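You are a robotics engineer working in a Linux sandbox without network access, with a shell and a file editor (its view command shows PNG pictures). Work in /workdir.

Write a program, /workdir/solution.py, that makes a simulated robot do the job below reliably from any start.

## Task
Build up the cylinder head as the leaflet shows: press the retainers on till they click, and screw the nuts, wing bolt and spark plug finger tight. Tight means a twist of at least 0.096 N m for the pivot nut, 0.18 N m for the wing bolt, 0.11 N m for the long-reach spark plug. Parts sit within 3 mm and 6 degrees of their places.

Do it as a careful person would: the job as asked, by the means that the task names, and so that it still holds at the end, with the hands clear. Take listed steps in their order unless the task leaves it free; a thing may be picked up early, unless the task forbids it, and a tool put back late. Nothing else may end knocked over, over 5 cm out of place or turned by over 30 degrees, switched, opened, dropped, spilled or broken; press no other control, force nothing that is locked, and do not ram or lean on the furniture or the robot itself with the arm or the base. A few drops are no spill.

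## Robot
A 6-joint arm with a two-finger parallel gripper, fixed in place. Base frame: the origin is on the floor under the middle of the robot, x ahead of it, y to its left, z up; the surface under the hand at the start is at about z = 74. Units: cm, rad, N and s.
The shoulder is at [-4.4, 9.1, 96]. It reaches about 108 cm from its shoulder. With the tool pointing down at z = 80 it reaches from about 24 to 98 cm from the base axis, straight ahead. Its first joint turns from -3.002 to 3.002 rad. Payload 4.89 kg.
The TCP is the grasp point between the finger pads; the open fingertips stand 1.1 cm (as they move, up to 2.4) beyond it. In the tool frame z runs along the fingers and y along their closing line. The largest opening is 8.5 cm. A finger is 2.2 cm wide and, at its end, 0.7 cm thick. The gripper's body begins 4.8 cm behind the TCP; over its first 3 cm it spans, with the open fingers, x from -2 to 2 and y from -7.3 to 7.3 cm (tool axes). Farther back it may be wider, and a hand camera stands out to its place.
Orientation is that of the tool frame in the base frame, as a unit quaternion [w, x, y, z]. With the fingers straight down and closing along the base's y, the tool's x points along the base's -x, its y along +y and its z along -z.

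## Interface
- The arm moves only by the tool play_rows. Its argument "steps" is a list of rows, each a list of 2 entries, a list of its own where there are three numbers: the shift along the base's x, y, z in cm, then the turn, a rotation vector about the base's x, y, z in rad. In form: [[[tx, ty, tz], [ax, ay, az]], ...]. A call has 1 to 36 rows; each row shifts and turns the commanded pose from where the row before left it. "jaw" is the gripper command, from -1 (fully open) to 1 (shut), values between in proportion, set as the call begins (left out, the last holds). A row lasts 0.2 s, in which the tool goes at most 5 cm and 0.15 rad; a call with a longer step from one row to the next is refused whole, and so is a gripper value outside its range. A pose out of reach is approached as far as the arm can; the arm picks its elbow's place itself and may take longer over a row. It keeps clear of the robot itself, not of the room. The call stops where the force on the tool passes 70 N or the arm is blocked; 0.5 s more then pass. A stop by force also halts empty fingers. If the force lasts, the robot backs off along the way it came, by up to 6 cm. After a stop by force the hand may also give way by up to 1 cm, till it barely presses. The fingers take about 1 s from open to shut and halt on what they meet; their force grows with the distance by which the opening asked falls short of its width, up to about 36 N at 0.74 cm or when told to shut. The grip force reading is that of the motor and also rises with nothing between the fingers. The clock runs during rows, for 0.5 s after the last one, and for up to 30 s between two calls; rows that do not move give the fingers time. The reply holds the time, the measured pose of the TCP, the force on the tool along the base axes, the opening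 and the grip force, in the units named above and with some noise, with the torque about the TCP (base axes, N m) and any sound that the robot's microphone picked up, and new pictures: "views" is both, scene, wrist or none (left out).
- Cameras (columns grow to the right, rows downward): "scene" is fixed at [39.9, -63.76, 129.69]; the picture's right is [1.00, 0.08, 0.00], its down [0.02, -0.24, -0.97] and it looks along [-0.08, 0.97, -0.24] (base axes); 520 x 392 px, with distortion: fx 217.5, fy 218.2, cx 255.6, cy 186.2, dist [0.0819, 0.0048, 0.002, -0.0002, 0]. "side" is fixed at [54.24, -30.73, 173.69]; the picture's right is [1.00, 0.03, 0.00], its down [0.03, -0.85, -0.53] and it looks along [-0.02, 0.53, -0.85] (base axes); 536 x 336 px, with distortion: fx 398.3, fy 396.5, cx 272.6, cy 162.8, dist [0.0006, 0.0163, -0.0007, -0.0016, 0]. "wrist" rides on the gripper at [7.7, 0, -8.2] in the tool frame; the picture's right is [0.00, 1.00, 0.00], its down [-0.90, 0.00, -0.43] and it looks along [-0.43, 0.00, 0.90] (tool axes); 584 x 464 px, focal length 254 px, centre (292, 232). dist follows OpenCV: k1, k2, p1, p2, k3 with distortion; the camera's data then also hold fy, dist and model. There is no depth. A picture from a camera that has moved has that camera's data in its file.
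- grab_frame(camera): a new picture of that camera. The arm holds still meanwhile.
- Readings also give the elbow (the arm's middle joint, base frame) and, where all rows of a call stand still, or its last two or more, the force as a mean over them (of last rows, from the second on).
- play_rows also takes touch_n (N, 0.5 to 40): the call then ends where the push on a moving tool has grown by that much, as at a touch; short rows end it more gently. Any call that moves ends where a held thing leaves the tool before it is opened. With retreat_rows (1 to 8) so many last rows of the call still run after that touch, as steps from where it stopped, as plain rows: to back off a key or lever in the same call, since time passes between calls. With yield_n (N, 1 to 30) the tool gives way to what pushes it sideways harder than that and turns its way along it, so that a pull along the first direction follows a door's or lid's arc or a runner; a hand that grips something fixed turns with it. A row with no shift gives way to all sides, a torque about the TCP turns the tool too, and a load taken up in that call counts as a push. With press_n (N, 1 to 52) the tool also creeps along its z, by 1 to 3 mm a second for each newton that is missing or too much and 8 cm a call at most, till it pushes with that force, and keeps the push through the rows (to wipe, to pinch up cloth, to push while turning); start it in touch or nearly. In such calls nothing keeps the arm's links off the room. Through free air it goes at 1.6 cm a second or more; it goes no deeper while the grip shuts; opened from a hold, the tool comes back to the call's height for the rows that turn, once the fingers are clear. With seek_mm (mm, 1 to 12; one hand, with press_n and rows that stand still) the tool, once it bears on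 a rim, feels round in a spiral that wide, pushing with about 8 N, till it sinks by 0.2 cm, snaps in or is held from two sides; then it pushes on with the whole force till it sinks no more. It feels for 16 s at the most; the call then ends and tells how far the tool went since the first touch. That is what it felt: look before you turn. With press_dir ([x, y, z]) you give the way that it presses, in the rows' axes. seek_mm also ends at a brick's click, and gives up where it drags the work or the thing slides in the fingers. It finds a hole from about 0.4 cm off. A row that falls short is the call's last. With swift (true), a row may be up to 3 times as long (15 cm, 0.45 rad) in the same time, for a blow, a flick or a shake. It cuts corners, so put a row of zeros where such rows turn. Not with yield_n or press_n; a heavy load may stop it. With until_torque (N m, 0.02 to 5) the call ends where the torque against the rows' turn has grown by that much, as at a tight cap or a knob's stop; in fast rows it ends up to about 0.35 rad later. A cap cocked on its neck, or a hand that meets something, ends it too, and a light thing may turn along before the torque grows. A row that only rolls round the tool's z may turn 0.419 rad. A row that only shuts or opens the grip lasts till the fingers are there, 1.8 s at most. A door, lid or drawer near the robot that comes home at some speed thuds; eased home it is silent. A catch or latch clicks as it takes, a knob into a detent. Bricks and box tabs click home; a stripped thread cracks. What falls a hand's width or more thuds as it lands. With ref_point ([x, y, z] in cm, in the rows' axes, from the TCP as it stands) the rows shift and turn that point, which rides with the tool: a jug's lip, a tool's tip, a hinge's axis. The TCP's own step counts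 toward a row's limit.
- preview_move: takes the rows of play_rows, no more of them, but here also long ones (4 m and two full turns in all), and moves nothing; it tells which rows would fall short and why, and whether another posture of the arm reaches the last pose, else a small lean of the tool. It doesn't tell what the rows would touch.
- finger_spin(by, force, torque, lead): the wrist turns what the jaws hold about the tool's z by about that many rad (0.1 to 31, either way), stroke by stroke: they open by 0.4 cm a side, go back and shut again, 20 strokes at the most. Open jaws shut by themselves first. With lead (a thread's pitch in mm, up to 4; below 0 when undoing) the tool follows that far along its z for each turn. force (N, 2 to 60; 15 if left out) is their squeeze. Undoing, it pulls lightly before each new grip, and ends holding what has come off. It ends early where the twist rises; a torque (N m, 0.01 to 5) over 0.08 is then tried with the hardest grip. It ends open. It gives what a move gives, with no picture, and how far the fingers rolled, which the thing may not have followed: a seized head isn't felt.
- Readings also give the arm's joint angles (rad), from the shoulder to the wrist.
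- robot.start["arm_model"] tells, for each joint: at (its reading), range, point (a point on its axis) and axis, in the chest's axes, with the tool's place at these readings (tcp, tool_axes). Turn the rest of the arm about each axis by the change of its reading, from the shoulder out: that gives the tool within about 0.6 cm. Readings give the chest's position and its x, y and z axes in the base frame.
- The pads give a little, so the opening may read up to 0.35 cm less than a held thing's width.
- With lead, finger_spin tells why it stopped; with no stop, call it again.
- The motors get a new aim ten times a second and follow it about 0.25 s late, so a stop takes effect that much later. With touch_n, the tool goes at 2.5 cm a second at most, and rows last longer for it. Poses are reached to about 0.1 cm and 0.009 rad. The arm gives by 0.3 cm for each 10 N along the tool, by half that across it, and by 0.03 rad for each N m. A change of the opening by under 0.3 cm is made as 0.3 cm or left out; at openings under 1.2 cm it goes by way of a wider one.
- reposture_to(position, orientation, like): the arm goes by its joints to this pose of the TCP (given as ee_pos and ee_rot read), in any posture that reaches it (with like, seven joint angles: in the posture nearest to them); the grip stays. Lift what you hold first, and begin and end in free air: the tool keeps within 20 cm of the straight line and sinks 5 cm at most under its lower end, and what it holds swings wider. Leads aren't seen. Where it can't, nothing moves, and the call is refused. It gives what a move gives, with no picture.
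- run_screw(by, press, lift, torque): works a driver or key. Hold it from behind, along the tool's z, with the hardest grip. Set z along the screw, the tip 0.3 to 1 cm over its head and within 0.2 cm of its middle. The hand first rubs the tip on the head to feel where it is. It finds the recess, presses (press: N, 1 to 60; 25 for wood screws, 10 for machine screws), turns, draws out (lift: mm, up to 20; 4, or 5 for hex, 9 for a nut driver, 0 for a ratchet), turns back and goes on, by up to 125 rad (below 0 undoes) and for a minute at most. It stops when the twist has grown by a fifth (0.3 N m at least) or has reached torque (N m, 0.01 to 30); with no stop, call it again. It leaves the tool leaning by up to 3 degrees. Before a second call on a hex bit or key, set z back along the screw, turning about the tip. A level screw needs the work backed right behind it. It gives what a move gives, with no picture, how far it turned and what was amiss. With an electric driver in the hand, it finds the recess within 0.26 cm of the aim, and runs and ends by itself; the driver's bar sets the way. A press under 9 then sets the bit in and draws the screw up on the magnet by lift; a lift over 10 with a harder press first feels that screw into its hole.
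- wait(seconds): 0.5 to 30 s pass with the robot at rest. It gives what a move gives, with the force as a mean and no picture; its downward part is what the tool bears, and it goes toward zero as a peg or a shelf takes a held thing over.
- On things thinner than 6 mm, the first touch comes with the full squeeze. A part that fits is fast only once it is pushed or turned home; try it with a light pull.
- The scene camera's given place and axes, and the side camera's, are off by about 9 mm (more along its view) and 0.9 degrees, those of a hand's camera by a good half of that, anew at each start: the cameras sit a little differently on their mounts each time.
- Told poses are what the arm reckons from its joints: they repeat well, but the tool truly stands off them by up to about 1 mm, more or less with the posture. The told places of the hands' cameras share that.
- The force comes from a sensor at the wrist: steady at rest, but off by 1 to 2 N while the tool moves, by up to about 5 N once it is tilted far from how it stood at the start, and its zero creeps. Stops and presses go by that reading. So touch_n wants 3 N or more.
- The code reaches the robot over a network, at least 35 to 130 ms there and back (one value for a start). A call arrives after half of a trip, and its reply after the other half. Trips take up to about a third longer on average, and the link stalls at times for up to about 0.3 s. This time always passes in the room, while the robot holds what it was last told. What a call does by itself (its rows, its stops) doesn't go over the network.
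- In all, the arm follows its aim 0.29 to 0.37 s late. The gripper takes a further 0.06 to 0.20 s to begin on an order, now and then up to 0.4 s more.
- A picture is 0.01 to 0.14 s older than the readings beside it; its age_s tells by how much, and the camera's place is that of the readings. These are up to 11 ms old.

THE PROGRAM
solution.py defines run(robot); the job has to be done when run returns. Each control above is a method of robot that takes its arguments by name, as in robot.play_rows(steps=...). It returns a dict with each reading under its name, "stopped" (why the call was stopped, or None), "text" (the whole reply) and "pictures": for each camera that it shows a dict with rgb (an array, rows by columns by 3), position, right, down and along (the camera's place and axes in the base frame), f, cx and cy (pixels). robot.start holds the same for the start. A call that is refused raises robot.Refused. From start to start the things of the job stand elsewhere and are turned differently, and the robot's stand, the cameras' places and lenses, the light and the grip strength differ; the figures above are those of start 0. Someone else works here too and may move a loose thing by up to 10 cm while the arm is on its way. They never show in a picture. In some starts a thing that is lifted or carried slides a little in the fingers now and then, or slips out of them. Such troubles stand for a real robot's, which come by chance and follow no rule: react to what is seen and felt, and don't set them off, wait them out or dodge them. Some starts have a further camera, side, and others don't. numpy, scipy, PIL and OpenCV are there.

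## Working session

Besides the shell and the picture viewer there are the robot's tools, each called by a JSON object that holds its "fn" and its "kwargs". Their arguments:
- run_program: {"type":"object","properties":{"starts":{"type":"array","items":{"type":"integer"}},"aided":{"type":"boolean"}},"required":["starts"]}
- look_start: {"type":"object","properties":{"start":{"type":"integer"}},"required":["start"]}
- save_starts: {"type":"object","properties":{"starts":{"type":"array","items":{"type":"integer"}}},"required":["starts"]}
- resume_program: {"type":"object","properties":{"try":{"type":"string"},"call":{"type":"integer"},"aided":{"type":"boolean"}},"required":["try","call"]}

Start 0 reads:
t: 0.0
ee_pos: [32.53, 50.5, 113.16]
ee_rot: [0.0, 0.001, 1.0, 0.0]
wrist_force: [0.0, 0.0, 0.0]
torque: [0.0, 0.0, 0.0]
width: 8.52
gripper_force: 0.1
joint angles: [0.85, 0.148, 0.0, 1.44, 1.588, 1.571, 0.852]
elbow: [9.59, 5.2, 138.0]
chest position: [-0.01, -0.01, 95.98]
chest axes: [[1.0, 0.0, 0.0], [0.0, 1.0, 0.0], [0.0, 0.0, 1.0]]
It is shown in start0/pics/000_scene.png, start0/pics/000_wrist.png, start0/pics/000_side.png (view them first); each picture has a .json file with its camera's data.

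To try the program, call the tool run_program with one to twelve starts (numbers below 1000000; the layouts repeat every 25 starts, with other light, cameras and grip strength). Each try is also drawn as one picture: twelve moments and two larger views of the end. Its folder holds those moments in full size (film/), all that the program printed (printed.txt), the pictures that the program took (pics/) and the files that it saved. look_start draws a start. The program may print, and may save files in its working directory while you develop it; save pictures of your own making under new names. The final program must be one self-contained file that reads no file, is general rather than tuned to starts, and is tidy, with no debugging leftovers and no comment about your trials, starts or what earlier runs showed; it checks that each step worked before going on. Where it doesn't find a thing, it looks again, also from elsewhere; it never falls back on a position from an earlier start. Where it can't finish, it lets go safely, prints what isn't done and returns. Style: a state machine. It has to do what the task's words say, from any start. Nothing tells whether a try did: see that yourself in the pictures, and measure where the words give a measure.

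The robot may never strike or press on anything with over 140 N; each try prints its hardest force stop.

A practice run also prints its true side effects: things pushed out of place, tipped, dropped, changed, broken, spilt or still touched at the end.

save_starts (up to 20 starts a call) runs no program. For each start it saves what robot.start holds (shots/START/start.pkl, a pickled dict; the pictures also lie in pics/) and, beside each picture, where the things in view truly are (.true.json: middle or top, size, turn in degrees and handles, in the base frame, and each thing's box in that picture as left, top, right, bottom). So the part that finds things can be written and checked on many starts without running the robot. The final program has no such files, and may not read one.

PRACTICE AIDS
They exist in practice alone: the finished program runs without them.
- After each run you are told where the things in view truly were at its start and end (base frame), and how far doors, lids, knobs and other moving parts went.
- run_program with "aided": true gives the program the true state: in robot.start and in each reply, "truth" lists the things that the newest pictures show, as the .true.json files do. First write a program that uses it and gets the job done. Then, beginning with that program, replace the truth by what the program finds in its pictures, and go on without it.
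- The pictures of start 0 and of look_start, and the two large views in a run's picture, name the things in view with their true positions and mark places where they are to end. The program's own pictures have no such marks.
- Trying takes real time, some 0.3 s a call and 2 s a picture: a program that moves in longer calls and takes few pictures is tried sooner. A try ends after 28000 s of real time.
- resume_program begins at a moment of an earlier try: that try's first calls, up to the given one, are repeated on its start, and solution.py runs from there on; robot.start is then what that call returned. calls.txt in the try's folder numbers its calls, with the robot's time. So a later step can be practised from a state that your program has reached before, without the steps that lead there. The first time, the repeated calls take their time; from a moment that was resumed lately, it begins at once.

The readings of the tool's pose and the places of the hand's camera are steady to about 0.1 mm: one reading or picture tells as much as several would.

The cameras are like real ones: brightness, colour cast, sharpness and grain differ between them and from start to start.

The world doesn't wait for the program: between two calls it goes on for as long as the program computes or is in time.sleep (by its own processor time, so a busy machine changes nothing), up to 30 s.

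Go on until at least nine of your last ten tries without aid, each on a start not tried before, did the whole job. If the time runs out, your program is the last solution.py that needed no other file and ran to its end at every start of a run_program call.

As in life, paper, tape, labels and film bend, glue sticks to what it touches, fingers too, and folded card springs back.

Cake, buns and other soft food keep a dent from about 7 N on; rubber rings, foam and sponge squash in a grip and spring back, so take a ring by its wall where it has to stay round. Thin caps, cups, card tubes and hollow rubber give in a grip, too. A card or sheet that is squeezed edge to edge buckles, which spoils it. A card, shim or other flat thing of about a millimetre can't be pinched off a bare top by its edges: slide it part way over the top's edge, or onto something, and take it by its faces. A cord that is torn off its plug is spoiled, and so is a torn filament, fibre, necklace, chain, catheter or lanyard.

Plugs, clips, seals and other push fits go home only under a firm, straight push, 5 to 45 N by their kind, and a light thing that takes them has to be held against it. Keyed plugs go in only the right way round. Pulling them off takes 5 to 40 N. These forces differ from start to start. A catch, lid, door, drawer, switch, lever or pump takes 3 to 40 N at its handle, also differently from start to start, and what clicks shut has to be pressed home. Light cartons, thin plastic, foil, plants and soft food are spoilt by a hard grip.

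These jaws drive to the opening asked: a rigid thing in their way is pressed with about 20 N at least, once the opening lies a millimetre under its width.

```bash
cd /workdir; ls -laR . | head -50; for f in start0/pics/*.json; do echo $f; cat $f; echo; done; nproc; free -g; python3 -V
```

```text
.:
total 16
drwxr-xr-x  4 agent agent 4096 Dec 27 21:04 .
drwxr-xr-x 22 root  root  4096 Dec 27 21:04 ..
drwxr-xr-x  2 agent agent 4096 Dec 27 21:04 pics
drwxr-xr-x  3 agent agent 4096 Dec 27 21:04 start0

./pics:
total 8
drwxr-xr-x 2 agent agent 4096 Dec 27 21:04 .
drwxr-xr-x 4 agent agent 4096 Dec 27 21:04 ..

./start0:
total 12
drwxr-xr-x 3 agent agent 4096 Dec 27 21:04 .
drwxr-xr-x 4 agent agent 4096 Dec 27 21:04 ..
drwxr-xr-x 2 agent agent 4096 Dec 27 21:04 pics

./start0/pics:
total 1080
drwxr-xr-x 2 agent agent   4096 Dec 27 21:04 .
drwxr-xr-x 3 agent agent   4096 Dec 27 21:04 ..
-rw-r--r-- 1 agent agent    268 Jan  1  1970 000_scene.json
-rw-r--r-- 1 agent agent 332905 Jan  1  1970 000_scene.png
-rw-r--r-- 1 agent agent    275 Jan  1  1970 000_side.json
-rw-r--r-- 1 agent agent 289515 Jan  1  1970 000_side.png
-rw-r--r-- 1 agent agent    192 Jan  1  1970 000_wrist.json
-rw-r--r-- 1 agent agent 455393 Jan  1  1970 000_wrist.png
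start0/pics/000_scene.json
{"position": [39.9, -63.76, 129.69], "right": [0.9967, 0.081, 0.0], "down": [0.0197, -0.2422, -0.97], "along": [-0.0786, 0.9668, -0.243], "f": 217.5, "cx": 255.6, "cy": 186.2, "fy": 218.2, "dist": [0.0819, 0.0048, 0.002, -0.0002, 0], "model": "radial", "age_s": 0.028}
start0/pics/000_side.json
{"position": [54.24, -30.73, 173.69], "right": [0.9994, 0.0344, 0.0], "down": [0.0292, -0.8469, -0.5309], "along": [-0.0183, 0.5306, -0.8474], "f": 398.3, "cx": 272.6, "cy": 162.8, "fy": 396.5, "dist": [0.0006, 0.0163, -0.0007, -0.0016, 0], "model": "radial", "age_s": 0.028}
start0/pics/000_wrist.json
{"position": [24.88, 50.52, 121.29], "right": [0.001, 1.0, 0.0002], "down": [0.9031, -0.001, 0.4294], "along": [0.4294, -0.0002, -0.9031], "f": 253.9, "cx": 292.0, "cy": 232.0, "age_s": 0.042}
2
               total        used        free      shared  buff/cache   available
Mem:               3           0           3           0           0           3
Swap:              0           0           0
Python 3.13.15
```

View /workdir/start0/pics/000_scene.png

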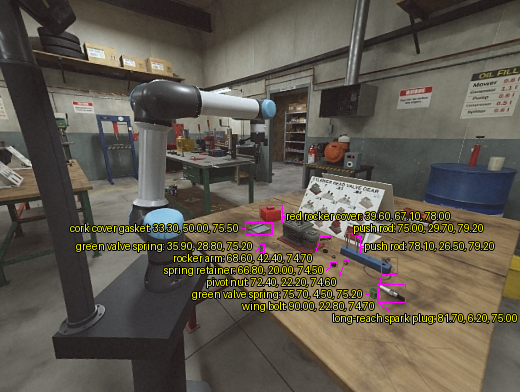

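View /workdir/start0/pics/000_wrist.png

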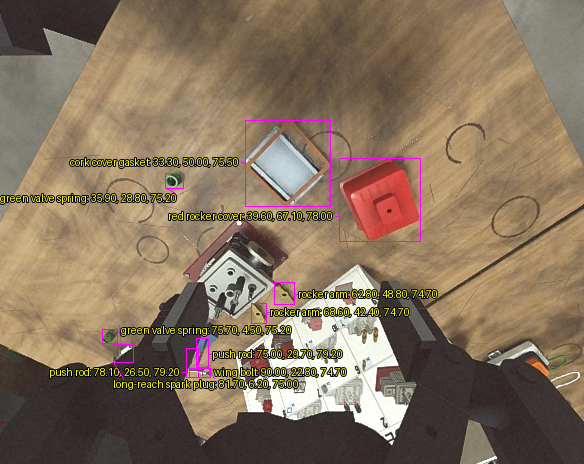

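View /workdir/start0/pics/000_side.png

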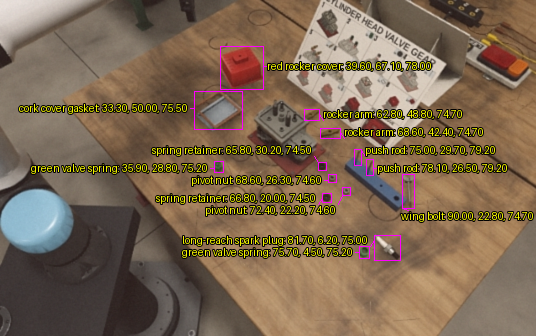

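{"fn": "save_starts", "kwargs": {"starts": [0,1,2,3,4,5,6,7,8,9,10,11]}}

```text
shots/0: start.pkl, pics/000_scene.true.json, pics/000_wrist.true.json, pics/000_side.true.json
shots/1: start.pkl, pics/000_scene.true.json, pics/000_wrist.true.json, pics/000_side.true.json
shots/2: start.pkl, pics/000_scene.true.json, pics/000_wrist.true.json, pics/000_side.true.json
shots/3: start.pkl, pics/000_scene.true.json, pics/000_wrist.true.json, pics/000_side.true.json
shots/4: start.pkl, pics/000_scene.true.json, pics/000_wrist.true.json, pics/000_side.true.json
shots/5: start.pkl, pics/000_scene.true.json, pics/000_wrist.true.json, pics/000_side.true.json
shots/6: start.pkl, pics/000_scene.true.json, pics/000_wrist.true.json, pics/000_side.true.json
shots/7: start.pkl, pics/000_scene.true.json, pics/000_wrist.true.json, pics/000_side.true.json
shots/8: start.pkl, pics/000_scene.true.json, pics/000_wrist.true.json, pics/000_side.true.json
shots/9: start.pkl, pics/000_scene.true.json, pics/000_wrist.true.json, pics/000_side.true.json
shots/10: start.pkl, pics/000_scene.true.json, pics/000_wrist.true.json, pics/000_side.true.json
shots/11: start.pkl, pics/000_scene.true.json, pics/000_wrist.true.json, pics/000_side.true.json
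```

{"fn": "look_start", "kwargs": {"start": 1}}

```text
t: 0.0
ee_pos: [48.41, -23.0, 108.82]
ee_rot: [0.0, -0.001, 1.0, -0.001]
wrist_force: [0.0, 0.0, 0.0]
torque: [0.0, 0.0, 0.0]
width: 8.52
gripper_force: 0.0
joint angles: [-0.778, -0.059, 0.0, 1.768, 1.71, 1.573, -0.778]
elbow: [4.71, 2.2, 138.41]
chest position: [-0.0, -0.01, 96.0]
chest axes: [[1.0, 0.0004, 0.0], [-0.0004, 1.0, 0.0], [0.0, 0.0, 1.0]]
pictures: runs/002_start1/pics/000_scene.png, runs/002_start1/pics/000_wrist.png, runs/002_start1/pics/000_side.png
```

```bash
cd /workdir; cat shots/0/pics/000_side.true.json; echo; cat shots/0/pics/000_wrist.true.json; echo; python3 -c "
import pickle
s=pickle.load(open('shots/0/start.pkl','rb'))
for k,v in s.items():
    if k=='pictures':
        for c,p in v.items(): print(c,{a:(b if a!='rgb' else b.shape) for a,b in p.items()})
    else: print(k,v)
"; pip list 2>/dev/null
```

```text
{"time_s": 0.0, "things": [{"name": "green valve spring", "centre": [75.7, 4.5, 75.2], "size": [2.3, 2.2, 2.4], "yaw": 123.0, "tilt": 0, "foot_top_z": [74.0, 76.4], "box": [359, 246, 369, 258]}, {"name": "push rod", "centre": [75.0, 29.7, 79.2], "size": [0.6, 0.6, 10.5], "yaw": -45.0, "tilt": 0, "foot_top_z": [74.0, 84.5], "box": [354, 149, 361, 165]}, {"name": "rocker arm", "centre": [62.8, 48.8, 74.7], "size": [1.9, 6.3, 1.4], "yaw": -51.0, "tilt": 0, "foot_top_z": [74.0, 75.4], "box": [304, 109, 319, 120]}, {"name": "green valve spring", "centre": [35.9, 28.8, 75.2], "size": [2.3, 2.2, 2.4], "yaw": -144.0, "tilt": 0, "foot_top_z": [74.0, 76.4], "box": [214, 161, 223, 172]}, {"name": "push rod", "centre": [78.1, 26.5, 79.2], "size": [0.6, 0.6, 10.5], "yaw": -45.0, "tilt": 0, "foot_top_z": [74.0, 84.5], "box": [366, 159, 373, 175]}, {"name": "rocker arm", "centre": [68.6, 42.4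, 74.7], "size": [1.9, 6.3, 1.4], "yaw": 113.0, "tilt": 0, "foot_top_z": [74.0, 75.4], "box": [320, 128, 340, 138]}, {"name": "cork cover gasket", "centre": [33.3, 50.0, 75.5], "size": [11.5, 10.7, 0.3], "yaw": -46.0, "tilt": 0, "foot_top_z": [75.4, 75.7], "box": [194, 91, 242, 129]}, {"name": "red rocker cover", "centre": [39.6, 67.1, 78.0], "size": [11.4, 10.6, 8.1], "yaw": 28.0, "tilt": 0, "foot_top_z": [74.0, 82.1], "box": [220, 46, 263, 89]}, {"name": "spring retainer", "centre": [66.8, 20.0, 74.5], "size": [2.4, 2.3, 1.1], "yaw": -3.0, "tilt": 0, "foot_top_z": [74.0, 75.1], "box": [322, 193, 331, 202]}, {"name": "pivot nut", "centre": [68.6, 26.3, 74.6], "size": [1.7, 2.0, 1.2], "yaw": 177.0, "tilt": 0, "foot_top_z": [74.0, 75.2], "box": [328, 174, 336, 182]}, {"name": "spring retainer", "centre": [65.8, 30.2, 74.5], "size": [2.4, 2.3, 1.1], "yaw": -15.0, "tilt": 0, "foot_top_z": [74.0, 75.1], "box": [318, 162, 326, 170]}, {"name": "pivot nut", "centre": [72.4, 22.2, 74.6], "size": [1.7, 2.0, 1.2], "yaw": -101.0, "tilt": 0, "foot_top_z": [74.0, 75.2], "box": [342, 187, 350, 195]}, {"name": "wing bolt", "centre": [90.0, 22.8, 74.7], "size": [3.6, 1.8, 9.7], "yaw": 177.0, "tilt": 85, "foot_top_z": [73.4, 76.0], "box": [402, 174, 414, 208]}, {"name": "long-reach spark plug", "centre": [81.7, 6.2, 75.0], "size": [2.4, 2.1, 8.1], "yaw": -138.0, "tilt": 90, "foot_top_z": [74.0, 76.1], "box": [374, 235, 400, 260]}]}
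{"time_s": 0.0, "things": [{"name": "green valve spring", "centre": [75.7, 4.5, 75.2], "size": [2.3, 2.2, 2.4], "yaw": 123.0, "tilt": 0, "foot_top_z": [74.0, 76.4], "box": [102, 329, 117, 343]}, {"name": "push rod", "centre": [75.0, 29.7, 79.2], "size": [0.6, 0.6, 10.5], "yaw": -45.0, "tilt": 0, "foot_top_z": [74.0, 84.5], "box": [196, 338, 208, 367]}, {"name": "rocker arm", "centre": [62.8, 48.8, 74.7], "size": [1.9, 6.3, 1.4], "yaw": -51.0, "tilt": 0, "foot_top_z": [74.0, 75.4], "box": [274, 282, 294, 304]}, {"name": "green valve spring", "centre": [35.9, 28.8, 75.2], "size": [2.3, 2.2, 2.4], "yaw": -144.0, "tilt": 0, "foot_top_z": [74.0, 76.4], "box": [165, 173, 183, 188]}, {"name": "push rod", "centre": [78.1, 26.5, 79.2], "size": [0.6, 0.6, 10.5], "yaw": -45.0, "tilt": 0, "foot_top_z": [74.0, 84.5], "box": [186, 348, 198, 377]}, {"name": "rocker arm", "centre": [68.6, 42.4, 74.7], "size": [1.9, 6.3, 1.4], "yaw": 113.0, "tilt": 0, "foot_top_z": [74.0, 75.4], "box": [251, 303, 266, 323]}, {"name": "cork cover gasket", "centre": [33.3, 50.0, 75.5], "size": [11.5, 10.7, 0.3], "yaw": -46.0, "tilt": 0, "foot_top_z": [75.4, 75.7], "box": [245, 120, 330, 206]}, {"name": "red rocker cover", "centre": [39.6, 67.1, 78.0], "size": [11.4, 10.6, 8.1], "yaw": 28.0, "tilt": 0, "foot_top_z": [74.0, 82.1], "box": [339, 158, 420, 241]}, {"name": "spring retainer", "centre": [66.8, 20.0, 74.5], "size": [2.4, 2.3, 1.1], "yaw": -3.0, "tilt": 0, "foot_top_z": [74.0, 75.1]}, {"name": "pivot nut", "centre": [68.6, 26.3, 74.6], "size": [1.7, 2.0, 1.2], "yaw": 177.0, "tilt": 0, "foot_top_z": [74.0, 75.2]}, {"name": "spring retainer", "centre": [65.8, 30.2, 74.5], "size": [2.4, 2.3, 1.1], "yaw": -15.0, "tilt": 0, "foot_top_z": [74.0, 75.1]}, {"name": "pivot nut", "centre": [72.4, 22.2, 74.6],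 "size": [1.7, 2.0, 1.2], "yaw": -101.0, "tilt": 0, "foot_top_z": [74.0, 75.2]}, {"name": "wing bolt", "centre": [90.0, 22.8, 74.7], "size": [3.6, 1.8, 9.7], "yaw": 177.0, "tilt": 85, "foot_top_z": [73.4, 76.0], "box": [189, 368, 210, 377]}, {"name": "long-reach spark plug", "centre": [81.7, 6.2, 75.0], "size": [2.4, 2.1, 8.1], "yaw": -138.0, "tilt": 90, "foot_top_z": [74.0, 76.1], "box": [113, 344, 133, 362]}]}
stopped None
text t: 0.0
ee_pos: [32.53, 50.5, 113.16]
ee_rot: [0.0, 0.001, 1.0, 0.0]
wrist_force: [0.0, 0.0, 0.0]
torque: [0.0, 0.0, 0.0]
width: 8.52
gripper_force: 0.1
joint angles: [0.85, 0.148, 0.0, 1.44, 1.588, 1.571, 0.852]
elbow: [9.59, 5.2, 138.0]
chest position: [-0.01, -0.01, 95.98]
chest axes: [[1.0, 0.0, 0.0], [0.0, 1.0, 0.0], [0.0, 0.0, 1.0]]
t 0.0
ee_pos [32.53, 50.5, 113.16]
ee_rot [0.0, 0.001, 1.0, 0.0]
wrist_force [0.0, 0.0, 0.0]
torque [0.0, 0.0, 0.0]
width 8.52
gripper_force 0.1
joint angles [0.85, 0.148, 0.0, 1.44, 1.588, 1.571, 0.852]
elbow [9.59, 5.2, 138.0]
chest position [-0.01, -0.01, 95.98]
chest axes [[1.0, 0.0, 0.0], [0.0, 1.0, 0.0], [0.0, 0.0, 1.0]]
scene {'position': array([ 39.9 , -63.76, 129.69]), 'right': array([0.9967, 0.081 , 0.    ]), 'down': array([ 0.0197, -0.2422, -0.97  ]), 'along': array([-0.0786,  0.9668, -0.243 ]), 'f': 217.5, 'cx': 255.6, 'cy': 186.2, 'fy': 218.2, 'dist': array([ 0.0819,  0.0048,  0.002 , -0.0002,  0.    ]), 'model': 'radial', 'age_s': 0.028, 'rgb': (392, 520, 3)}
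wrist {'position': array([ 24.88,  50.52, 121.29]), 'right': array([1.e-03, 1.e+00, 2.e-04]), 'down': array([ 0.9031, -0.001 ,  0.4294]), 'along': array([ 4.294e-01, -2.000e-04, -9.031e-01]), 'f': 253.9, 'cx': 292.0, 'cy': 232.0, 'age_s': 0.042, 'rgb': (464, 584, 3)}
side {'position': array([ 54.24, -30.73, 173.69]), 'right': array([0.9994, 0.0344, 0.    ]), 'down': array([ 0.0292, -0.8469, -0.5309]), 'along': array([-0.0183,  0.5306, -0.8474]), 'f': 398.3, 'cx': 272.6, 'cy': 162.8, 'fy': 396.5, 'dist': array([ 0.0006,  0.0163, -0.0007, -0.0016,  0.    ]), 'model': 'radial', 'age_s': 0.028, 'rgb': (336, 536, 3)}
arm_model {'at': [0.8498, 0.14783, 0.0, 1.44007, 1.5879, 1.56992, 0.85207], 'range': [[-2.96706, 2.96706], [-1.65806, 1.95477], [0.0, 0.0], [0.03491, 2.86234], [-1.15192, 4.76475], [-2.96706, 2.96706], [-3.05433, 3.05433]], 'point': [[6.0, 0.0, 0.0], [-4.37, 9.11, 0.0], [-4.37, 9.11, 0.0], [9.61, 5.16, 42.04], [35.48, 34.61, 41.36], [25.94, 42.99, 41.36], [32.54, 50.51, 31.36]], 'axis': [[0.0, 0.0, 1.0], [-0.7511, 0.6601, 0.0], [0.0, 0.0, 0.0], [-0.7511, 0.6601, 0.0], [0.7511, -0.6601, 0.0], [-0.6601, -0.7511, 0.0], [-0.0006, 0.0005, -1.0]], 'slides': [False, False, False, False, False, False, False], 'tcp': [32.53, 50.51, 17.16], 'tool_axes': [[-1.0, 0.0023, 0.0006], [0.0023, 1.0, 0.0005], [-0.0006, 0.0005, -1.0]]}
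```

View /workdir/runs/002_start1/pics/000_wrist.png

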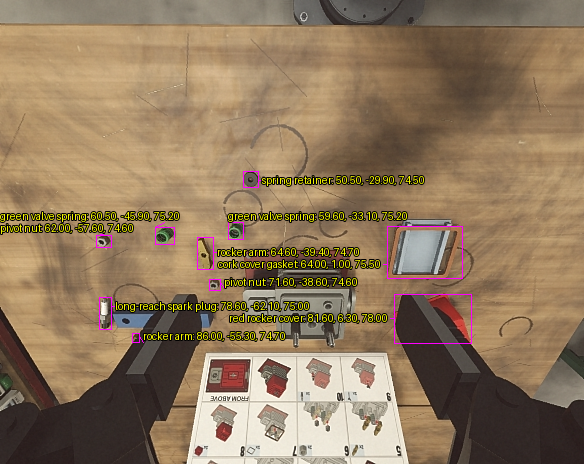

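View /workdir/runs/002_start1/pics/000_side.png

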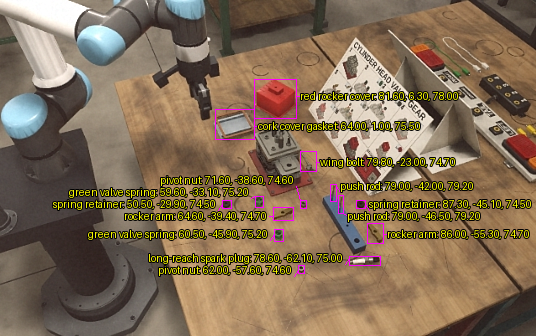

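```bash
cd /workdir; ls shots/0/pics; python3 -c "
import pickle, numpy as np, cv2
for grp in range(3):
    rows=[]
    for i in range(grp*4,grp*4+4):
        s=pickle.load(open(f'shots/{i}/start.pkl','rb'))
        print(i,s['ee_pos'],s['ee_rot'],list(s['pictures']), s['chest position'], s['pictures']['wrist']['f'], s['pictures']['wrist']['rgb'].shape)
        im=np.zeros((470,1200,3),np.uint8)
        w=s['pictures']['wrist']['rgb']; im[:w.shape[0],:w.shape[1]]=w[:470,:600]
        w=s['pictures'].get('side',s['pictures']['scene'])['rgb'][:470,:600]; im[:w.shape[0],600:600+w.shape[1]]=w
        rows.append(im)
    cv2.imwrite(f'/tmp/g{grp}.png',np.vstack(rows)[...,::-1])
"
```

```text
000_scene.json
000_scene.png
000_scene.true.json
000_side.json
000_side.png
000_side.true.json
000_wrist.json
000_wrist.png
000_wrist.true.json
0 [32.53, 50.5, 113.16] [0.0, 0.001, 1.0, 0.0] ['scene', 'wrist', 'side'] [-0.01, -0.01, 95.98] 253.9 (464, 584, 3)
1 [48.41, -23.0, 108.82] [0.0, -0.001, 1.0, -0.001] ['scene', 'wrist', 'side'] [-0.0, -0.01, 96.0] 253.9 (464, 584, 3)
2 [28.37, -33.68, 110.0] [0.0, 0.001, 1.0, -0.001] ['scene', 'wrist', 'side'] [0.01, -0.0, 96.0] 253.9 (464, 584, 3)
3 [61.72, 11.04, 112.95] [0.0, 0.0, 1.0, 0.0] ['scene', 'wrist', 'side'] [0.0, 0.01, 96.01] 253.9 (464, 584, 3)
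4 [45.89, 9.25, 114.86] [0.001, 0.0, 1.0, 0.0] ['scene', 'wrist', 'side'] [0.01, -0.01, 96.0] 253.9 (464, 584, 3)
5 [61.96, -5.57, 109.01] [0.0, 0.0, 1.0, 0.0] ['scene', 'wrist', 'side'] [-0.01, -0.01, 96.01] 253.9 (464, 584, 3)
6 [33.7, 49.24, 114.01] [0.0, 0.0, 1.0, 0.0] ['scene', 'wrist', 'side'] [0.01, -0.01, 96.01] 253.9 (464, 584, 3)
7 [27.49, 35.08, 115.44] [-0.001, 0.0, 1.0, -0.001] ['scene', 'wrist', 'side'] [-0.0, -0.02, 95.98] 253.9 (464, 584, 3)
8 [56.02, 2.08, 111.61] [0.0, 0.0, 1.0, 0.0] ['scene', 'wrist', 'side'] [0.01, -0.01, 96.01] 253.9 (464, 584, 3)
9 [61.38, 9.14, 113.62] [0.001, -0.002, 1.0, -0.001] ['scene', 'wrist', 'side'] [-0.01, 0.0, 96.0] 253.9 (464, 584, 3)
10 [56.89, -29.88, 113.19] [0.0, -0.002, 1.0, 0.0] ['scene', 'wrist', 'side'] [0.0, -0.01, 96.01] 253.9 (464, 584, 3)
11 [53.76, -15.71, 112.44] [0.001, -0.001, 1.0, -0.001] ['scene', 'wrist', 'side'] [-0.01, -0.01, 95.99] 253.9 (464, 584, 3)
```

View /tmp/g0.png

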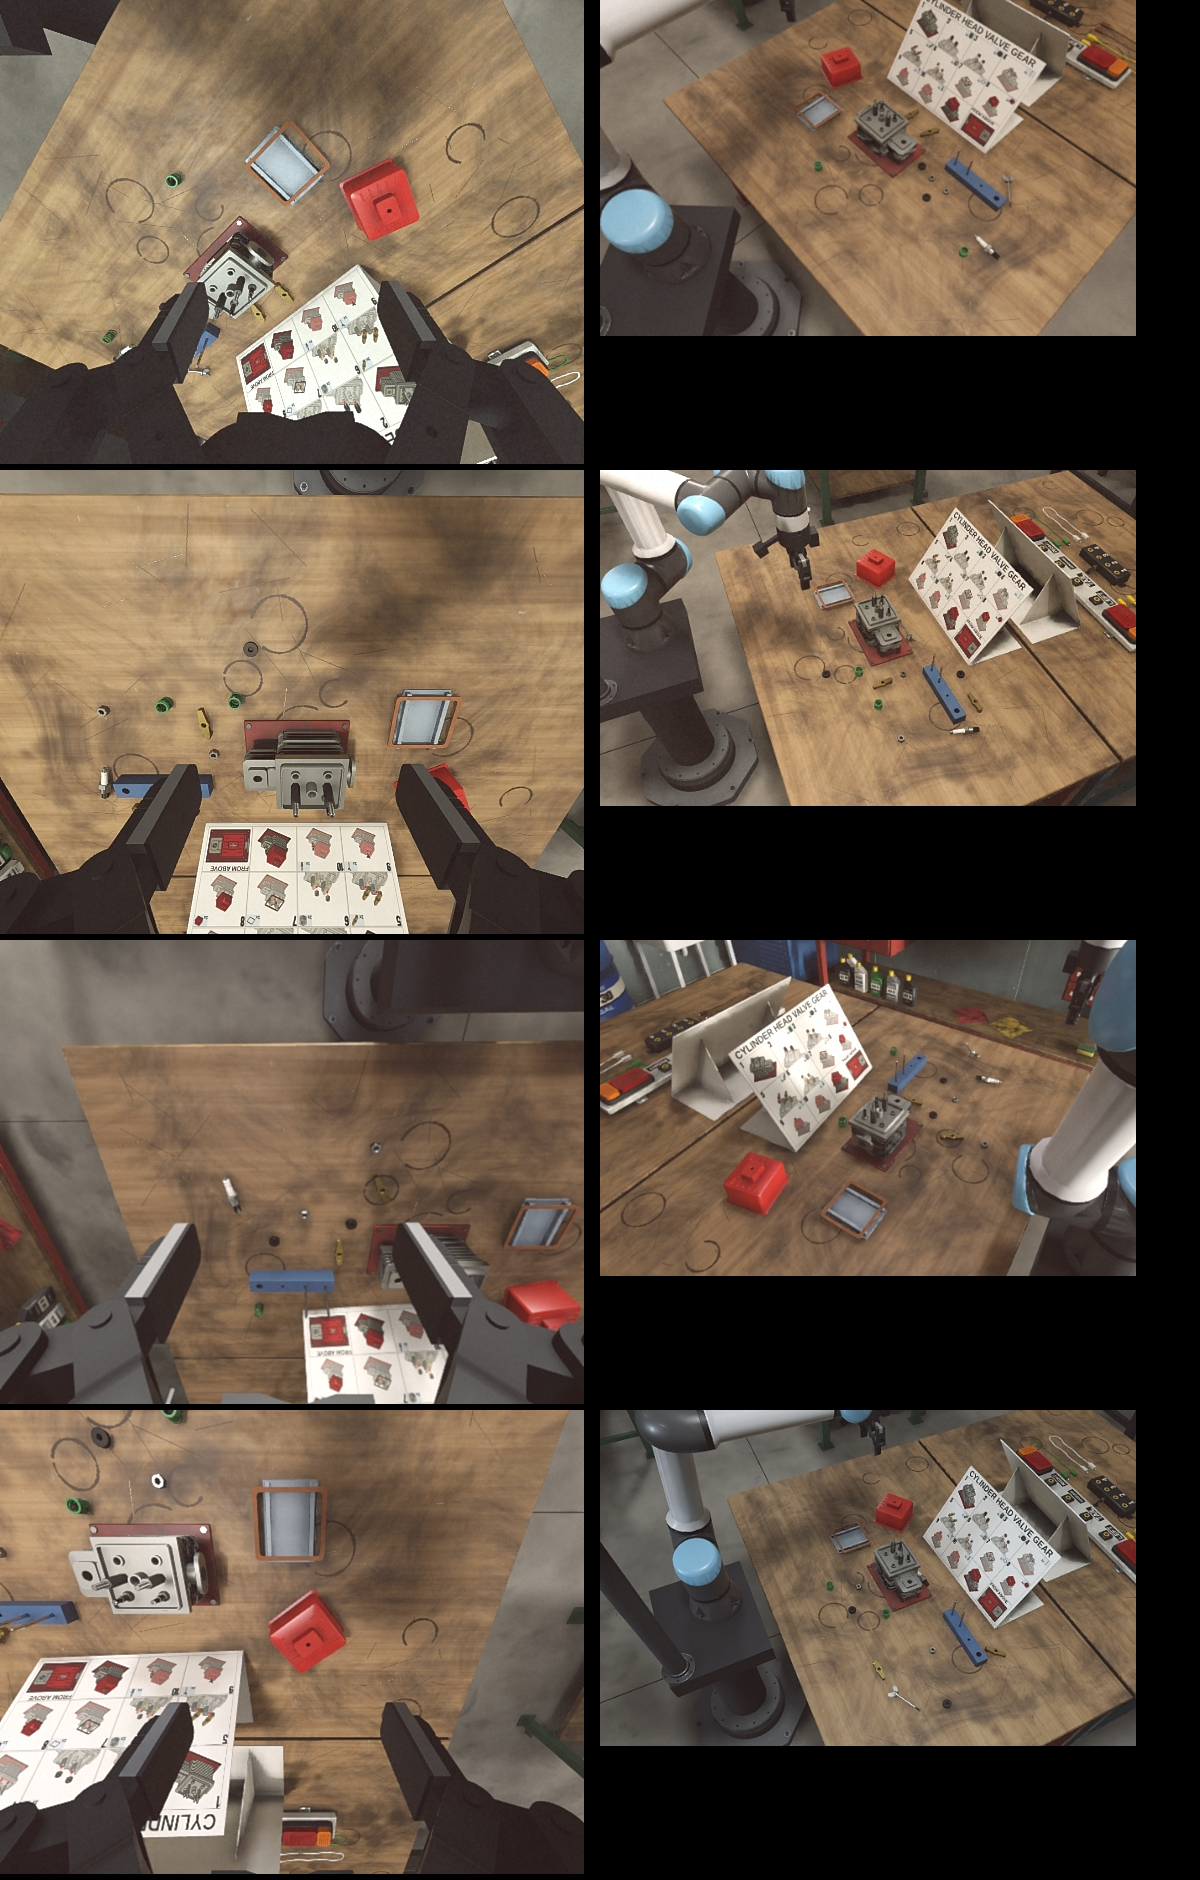

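View /tmp/g1.png

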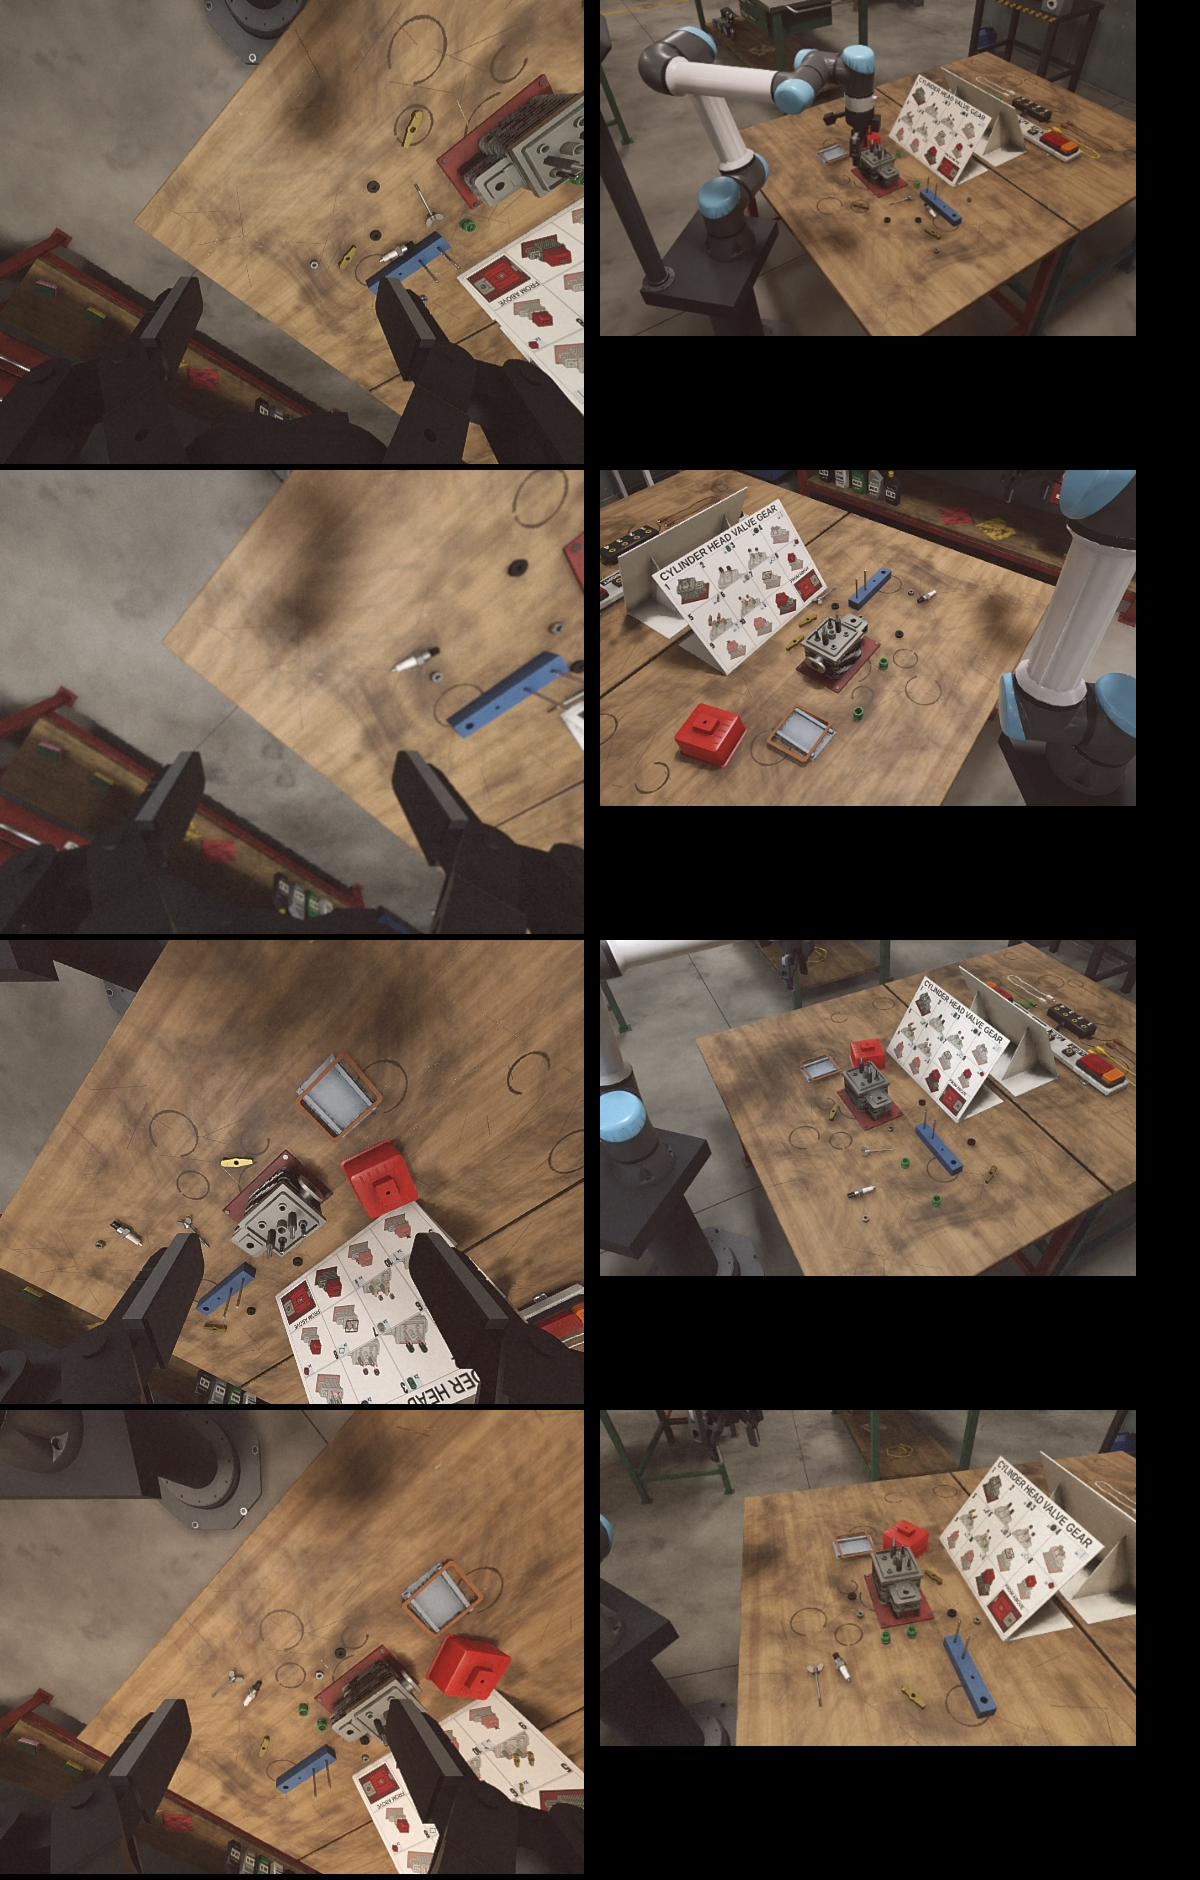

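{"fn": "save_starts", "kwargs": {"starts": [12,13,14,15,16,17,18,19,20,21,22,23,24]}}

```text
shots/12: start.pkl, pics/000_scene.true.json, pics/000_wrist.true.json, pics/000_side.true.json
shots/13: start.pkl, pics/000_scene.true.json, pics/000_wrist.true.json, pics/000_side.true.json
shots/14: start.pkl, pics/000_scene.true.json, pics/000_wrist.true.json, pics/000_side.true.json
shots/15: start.pkl, pics/000_scene.true.json, pics/000_wrist.true.json, pics/000_side.true.json
shots/16: start.pkl, pics/000_scene.true.json, pics/000_wrist.true.json, pics/000_side.true.json
shots/17: start.pkl, pics/000_scene.true.json, pics/000_wrist.true.json, pics/000_side.true.json
shots/18: start.pkl, pics/000_scene.true.json, pics/000_wrist.true.json, pics/000_side.true.json
shots/19: start.pkl, pics/000_scene.true.json, pics/000_wrist.true.json, pics/000_side.true.json
shots/20: start.pkl, pics/000_scene.true.json, pics/000_wrist.true.json, pics/000_side.true.json
shots/21: start.pkl, pics/000_scene.true.json, pics/000_wrist.true.json, pics/000_side.true.json
shots/22: start.pkl, pics/000_scene.true.json, pics/000_wrist.true.json, pics/000_side.true.json
shots/23: start.pkl, pics/000_scene.true.json, pics/000_wrist.true.json, pics/000_side.true.json
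shots/24: start.pkl, pics/000_scene.true.json, pics/000_wrist.true.json, pics/000_side.true.json
```

```bash
cd /workdir; cat > solution.py <<'EOF'
import numpy as np, cv2, pickle
from scipy.spatial.transform import Rotation as Rot

def R_of(q): return Rot.from_quat([q[1],q[2],q[3],q[0]]).as_matrix()

def run(robot):
    st = {'r': robot.start}
    def goto(p, R, **kw):
        r = st['r']
        p0 = np.array(r['ee_pos']); R0 = R_of(r['ee_rot'])
        rv = Rot.from_matrix(R @ R0.T).as_rotvec(); d = np.array(p)-p0
        n = int(max(1, np.ceil(max(np.linalg.norm(d)/4.5, np.linalg.norm(rv)/0.14))))
        rows = [[list(d/n), list(rv/n)]]*n + [[[0,0,0],[0,0,0]]]*2
        while rows:
            k = dict(kw) if len(rows)<=36 else {}
            st['r'] = robot.play_rows(steps=rows[:36], **k); rows = rows[36:]
        print(st['r']['text'])
        return st['r']
    def camview(pos, along, right):
        along = np.array(along,float); along/=np.linalg.norm(along)
        right = np.array(right,float); right -= along*(right@along); right/=np.linalg.norm(right)
        down = np.cross(along,right)
        C = np.array([right,down,along]).T
        Ct = np.array([[0,1,0],[-0.9031,0,-0.4294],[-0.4294,0,0.9031]]).T
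        R = C @ Ct.T
        p = np.array(pos) - R @ np.array([7.7,0,-8.2])
        return goto(p,R,views='wrist')
    print(robot.start.get('truth'))
    camview([68,-20,125],[0.6,0,-0.8],[0,1,0])
    camview([75,-20,118],[0.6,0,-0.8],[0,1,0])
    camview([62,-20,110],[0.25,0,-0.9],[0,1,0])
EOF
```

```text
(no output)
```

{"fn": "run_program", "kwargs": {"starts": [1], "aided": true}}

```text
start 1: the program ran to its end; ended at 7 s after 3 calls; force stops 0; side effects: none; picture: runs/004_start1/film.png
truly, at the start (base frame, cm): green valve spring middle [59.6, -33.1, 75.2], turned -158.0 degrees; push rod middle [79.0, -42.0, 79.2], turned -90.0 degrees; rocker arm middle [64.6, -39.4, 74.7], turned 96.0 degrees; green valve spring middle [60.5, -45.9, 75.2], turned 30.0 degrees; push rod middle [79.0, -46.5, 79.2], turned -90.0 degrees; rocker arm middle [86.0, -55.3, 74.7], turned 4.0 degrees; cork cover gasket middle [64.0, 1.0, 75.5], turned -90.0 degrees; red rocker cover middle [81.6, 6.3, 78.0], turned 118.0 degrees; spring retainer middle [50.5, -29.9, 74.5], turned -67.0 degrees; pivot nut middle [62.0, -57.6, 74.6], turned 73.0 degrees; spring retainer middle [87.3, -45.1, 74.5], turned 55.0 degrees; pivot nut middle [71.6, -38.6, 74.6], turned 125.0 degrees; wing bolt middle [79.8, -23.0, 74.7], turned -6.0 degrees; long-reach spark plug middle [78.6, -62.1, 75.0], turned -106.0 degrees
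truly, at the end (base frame, cm): green valve spring middle [59.6, -33.1, 75.2], turned -158.0 degrees; push rod middle [79.0, -42.0, 79.2], turned -90.0 degrees; rocker arm middle [64.6, -39.4, 74.7], turned 96.0 degrees; green valve spring middle [60.5, -45.9, 75.2], turned 30.0 degrees; push rod middle [79.0, -46.5, 79.2], turned -90.0 degrees; rocker arm middle [86.0, -55.3, 74.7], turned 4.0 degrees; cork cover gasket middle [64.0, 1.0, 75.5], turned -90.0 degrees; red rocker cover middle [81.6, 6.3, 78.0], turned 118.0 degrees; spring retainer middle [50.5, -29.9, 74.5], turned -67.0 degrees; pivot nut middle [62.0, -57.6, 74.6], turned 73.0 degrees; spring retainer middle [87.3, -45.1, 74.5], turned 55.0 degrees; pivot nut middle [71.6, -38.6, 74.6], turned 125.0 degrees; wing bolt middle [79.8, -23.0, 74.7], turned -6.0 degrees; long-reach spark plug middle [78.6, -62.1, 75.0], turned -106.0 degrees; cylinder head leaflet middle [100.9, -22.0, 87.3], turned -90.0 degrees
3, 1.4], 'yaw': 4.0, 'tilt': 0, 'foot_top_z': [74.0, 75.4]}, {'name': 'cork cover gasket', 'centre': [64.0, 1.0, 75.5], 'size': [11.5, 10.7, 0.3], 'yaw': -90.0, 'tilt': 0, 'foot_top_z': [75.4, 75.7]}, {'name': 'red rocker cover', 'centre': [81.6, 6.3, 78.0], 'size': [11.4, 10.6, 8.1], 'yaw': 118.0, 'tilt': 0, 'foot_top_z': [74.0, 82.1]}, {'name': 'spring retainer', 'centre': [50.5, -29.9, 74.5], 'size': [2.4, 2.3, 1.1], 'yaw': -67.0, 'tilt': 0, 'foot_top_z': [74.0, 75.1]}, {'name': 'pivot nut', 'centre': [62.0, -57.6, 74.6], 'size': [1.7, 2.0, 1.2], 'yaw': 73.0, 'tilt': 0, 'foot_top_z': [74.0, 75.2]}, {'name': 'spring retainer', 'centre': [87.3, -45.1, 74.5], 'size': [2.4, 2.3, 1.1], 'yaw': 55.0, 'tilt': 0, 'foot_top_z': [74.0, 75.1]}, {'name': 'pivot nut', 'centre': [71.6, -38.6, 74.6], 'size':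 [1.7, 2.0, 1.2], 'yaw': 125.0, 'tilt': 0, 'foot_top_z': [74.0, 75.2]}, {'name': 'wing bolt', 'centre': [79.8, -23.0, 74.7], 'size': [3.6, 1.8, 9.7], 'yaw': -6.0, 'tilt': 85, 'foot_top_z': [72.6, 76.7]}, {'name': 'long-reach spark plug', 'centre': [78.6, -62.1, 75.0], 'size': [2.4, 2.1, 8.1], 'yaw': -106.0, 'tilt': 90, 'foot_top_z': [74.0, 76.1]}]
t: 2.5
ee_pos: [77.15, -19.96, 118.42]
ee_rot: [0.099, 0.001, 0.995, 0.0]
wrist_force: [-0.1, 0.0, 0.5]
mean force: [0.38, 0.11, 0.99]
torque: [-0.01, -0.01, -0.01]
width: 8.52
gripper_force: 0.1
joint angles: [-0.487, 0.476, 0.0, 0.923, 1.578, 1.478, -0.478]
elbow: [23.6, -8.52, 133.78]
joints allow a turn about the tool's z of: [3.491, -2.443]
chest position: [-0.0, -0.01, 96.0]
chest axes: [[1.0, 0.0, 0.0], [0.0, 1.0, 0.0], [0.0, 0.0, 1.0]]
t: 4.3
ee_pos: [84.16, -20.02, 111.54]
ee_rot: [0.099, 0.001, 0.995, 0.0]
wrist_force: [-0.3, -0.8, 0.7]
mean force: [0.1, -0.53, 0.71]
torque: [0.08, -0.02, 0.03]
width: 8.52
gripper_force: 0.1
joint angles: [-0.443, 0.658, 0.0, 0.813, 1.653, 1.485, -0.435]
elbow: [29.81, -10.49, 129.61]
joints allow a turn about the tool's z of: [3.491, -2.618]
chest position: [-0.0, -0.01, 96.0]
chest axes: [[1.0, 0.0, 0.0], [0.0, 1.0, 0.0], [0.0, 0.0, 1.0]]
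t: 6.5
ee_pos: [68.15, -20.05, 100.66]
ee_rot: [-0.085, 0.0, 0.996, 0.001]
wrist_force: [0.7, 0.2, -0.3]
mean force: [-0.07, 0.2, -0.45]
torque: [-0.02, 0.11, 0.01]
width: 8.52
gripper_force: 0.0
joint angles: [-0.489, 0.48, 0.0, 1.286, 1.614, 1.649, -0.482]
elbow: [23.72, -8.58, 133.7]
joints allow a turn about the tool's z of: [3.491, -2.443]
chest position: [-0.0, -0.01, 96.0]
chest axes: [[1.0, 0.0, 0.0], [0.0, 1.0, 0.0], [0.0, 0.0, 1.0]]
```

```bash
cd /workdir; ls -R runs/004_start1; cat runs/004_start1/calls.txt; python3 -c "
import cv2,glob
for i,f in enumerate(sorted(glob.glob('runs/004_start1/pics/*wrist.png'))):
    im=cv2.imread(f); cv2.imwrite(f'/tmp/v{i}.png',cv2.resize(im[::-1,::-1],None,fx=2.5,fy=2.5,interpolation=cv2.INTER_CUBIC)); print(i,f)
"
```

```text
runs/004_start1:
calls.txt
film
film.png
pics
printed.txt
solution.py

runs/004_start1/film:
00_0s.png
01_0s.png
02_0s.png
03_6s.png
04_6s.png
05_6s.png
06_6s.png
07_6s.png
08_6s.png
09_7s.png
10_7s.png
11_7s.png

runs/004_start1/pics:
000_scene.json
000_scene.png
000_side.json
000_side.png
000_wrist.json
000_wrist.png
001_wrist.json
001_wrist.png
002_wrist.json
002_wrist.png
003_wrist.json
003_wrist.png
1 2.5 s play_rows
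2 4.3 s play_rows
3 6.5 s play_rows
0 runs/004_start1/pics/000_wrist.png
1 runs/004_start1/pics/001_wrist.png
2 runs/004_start1/pics/002_wrist.png
3 runs/004_start1/pics/003_wrist.png
```

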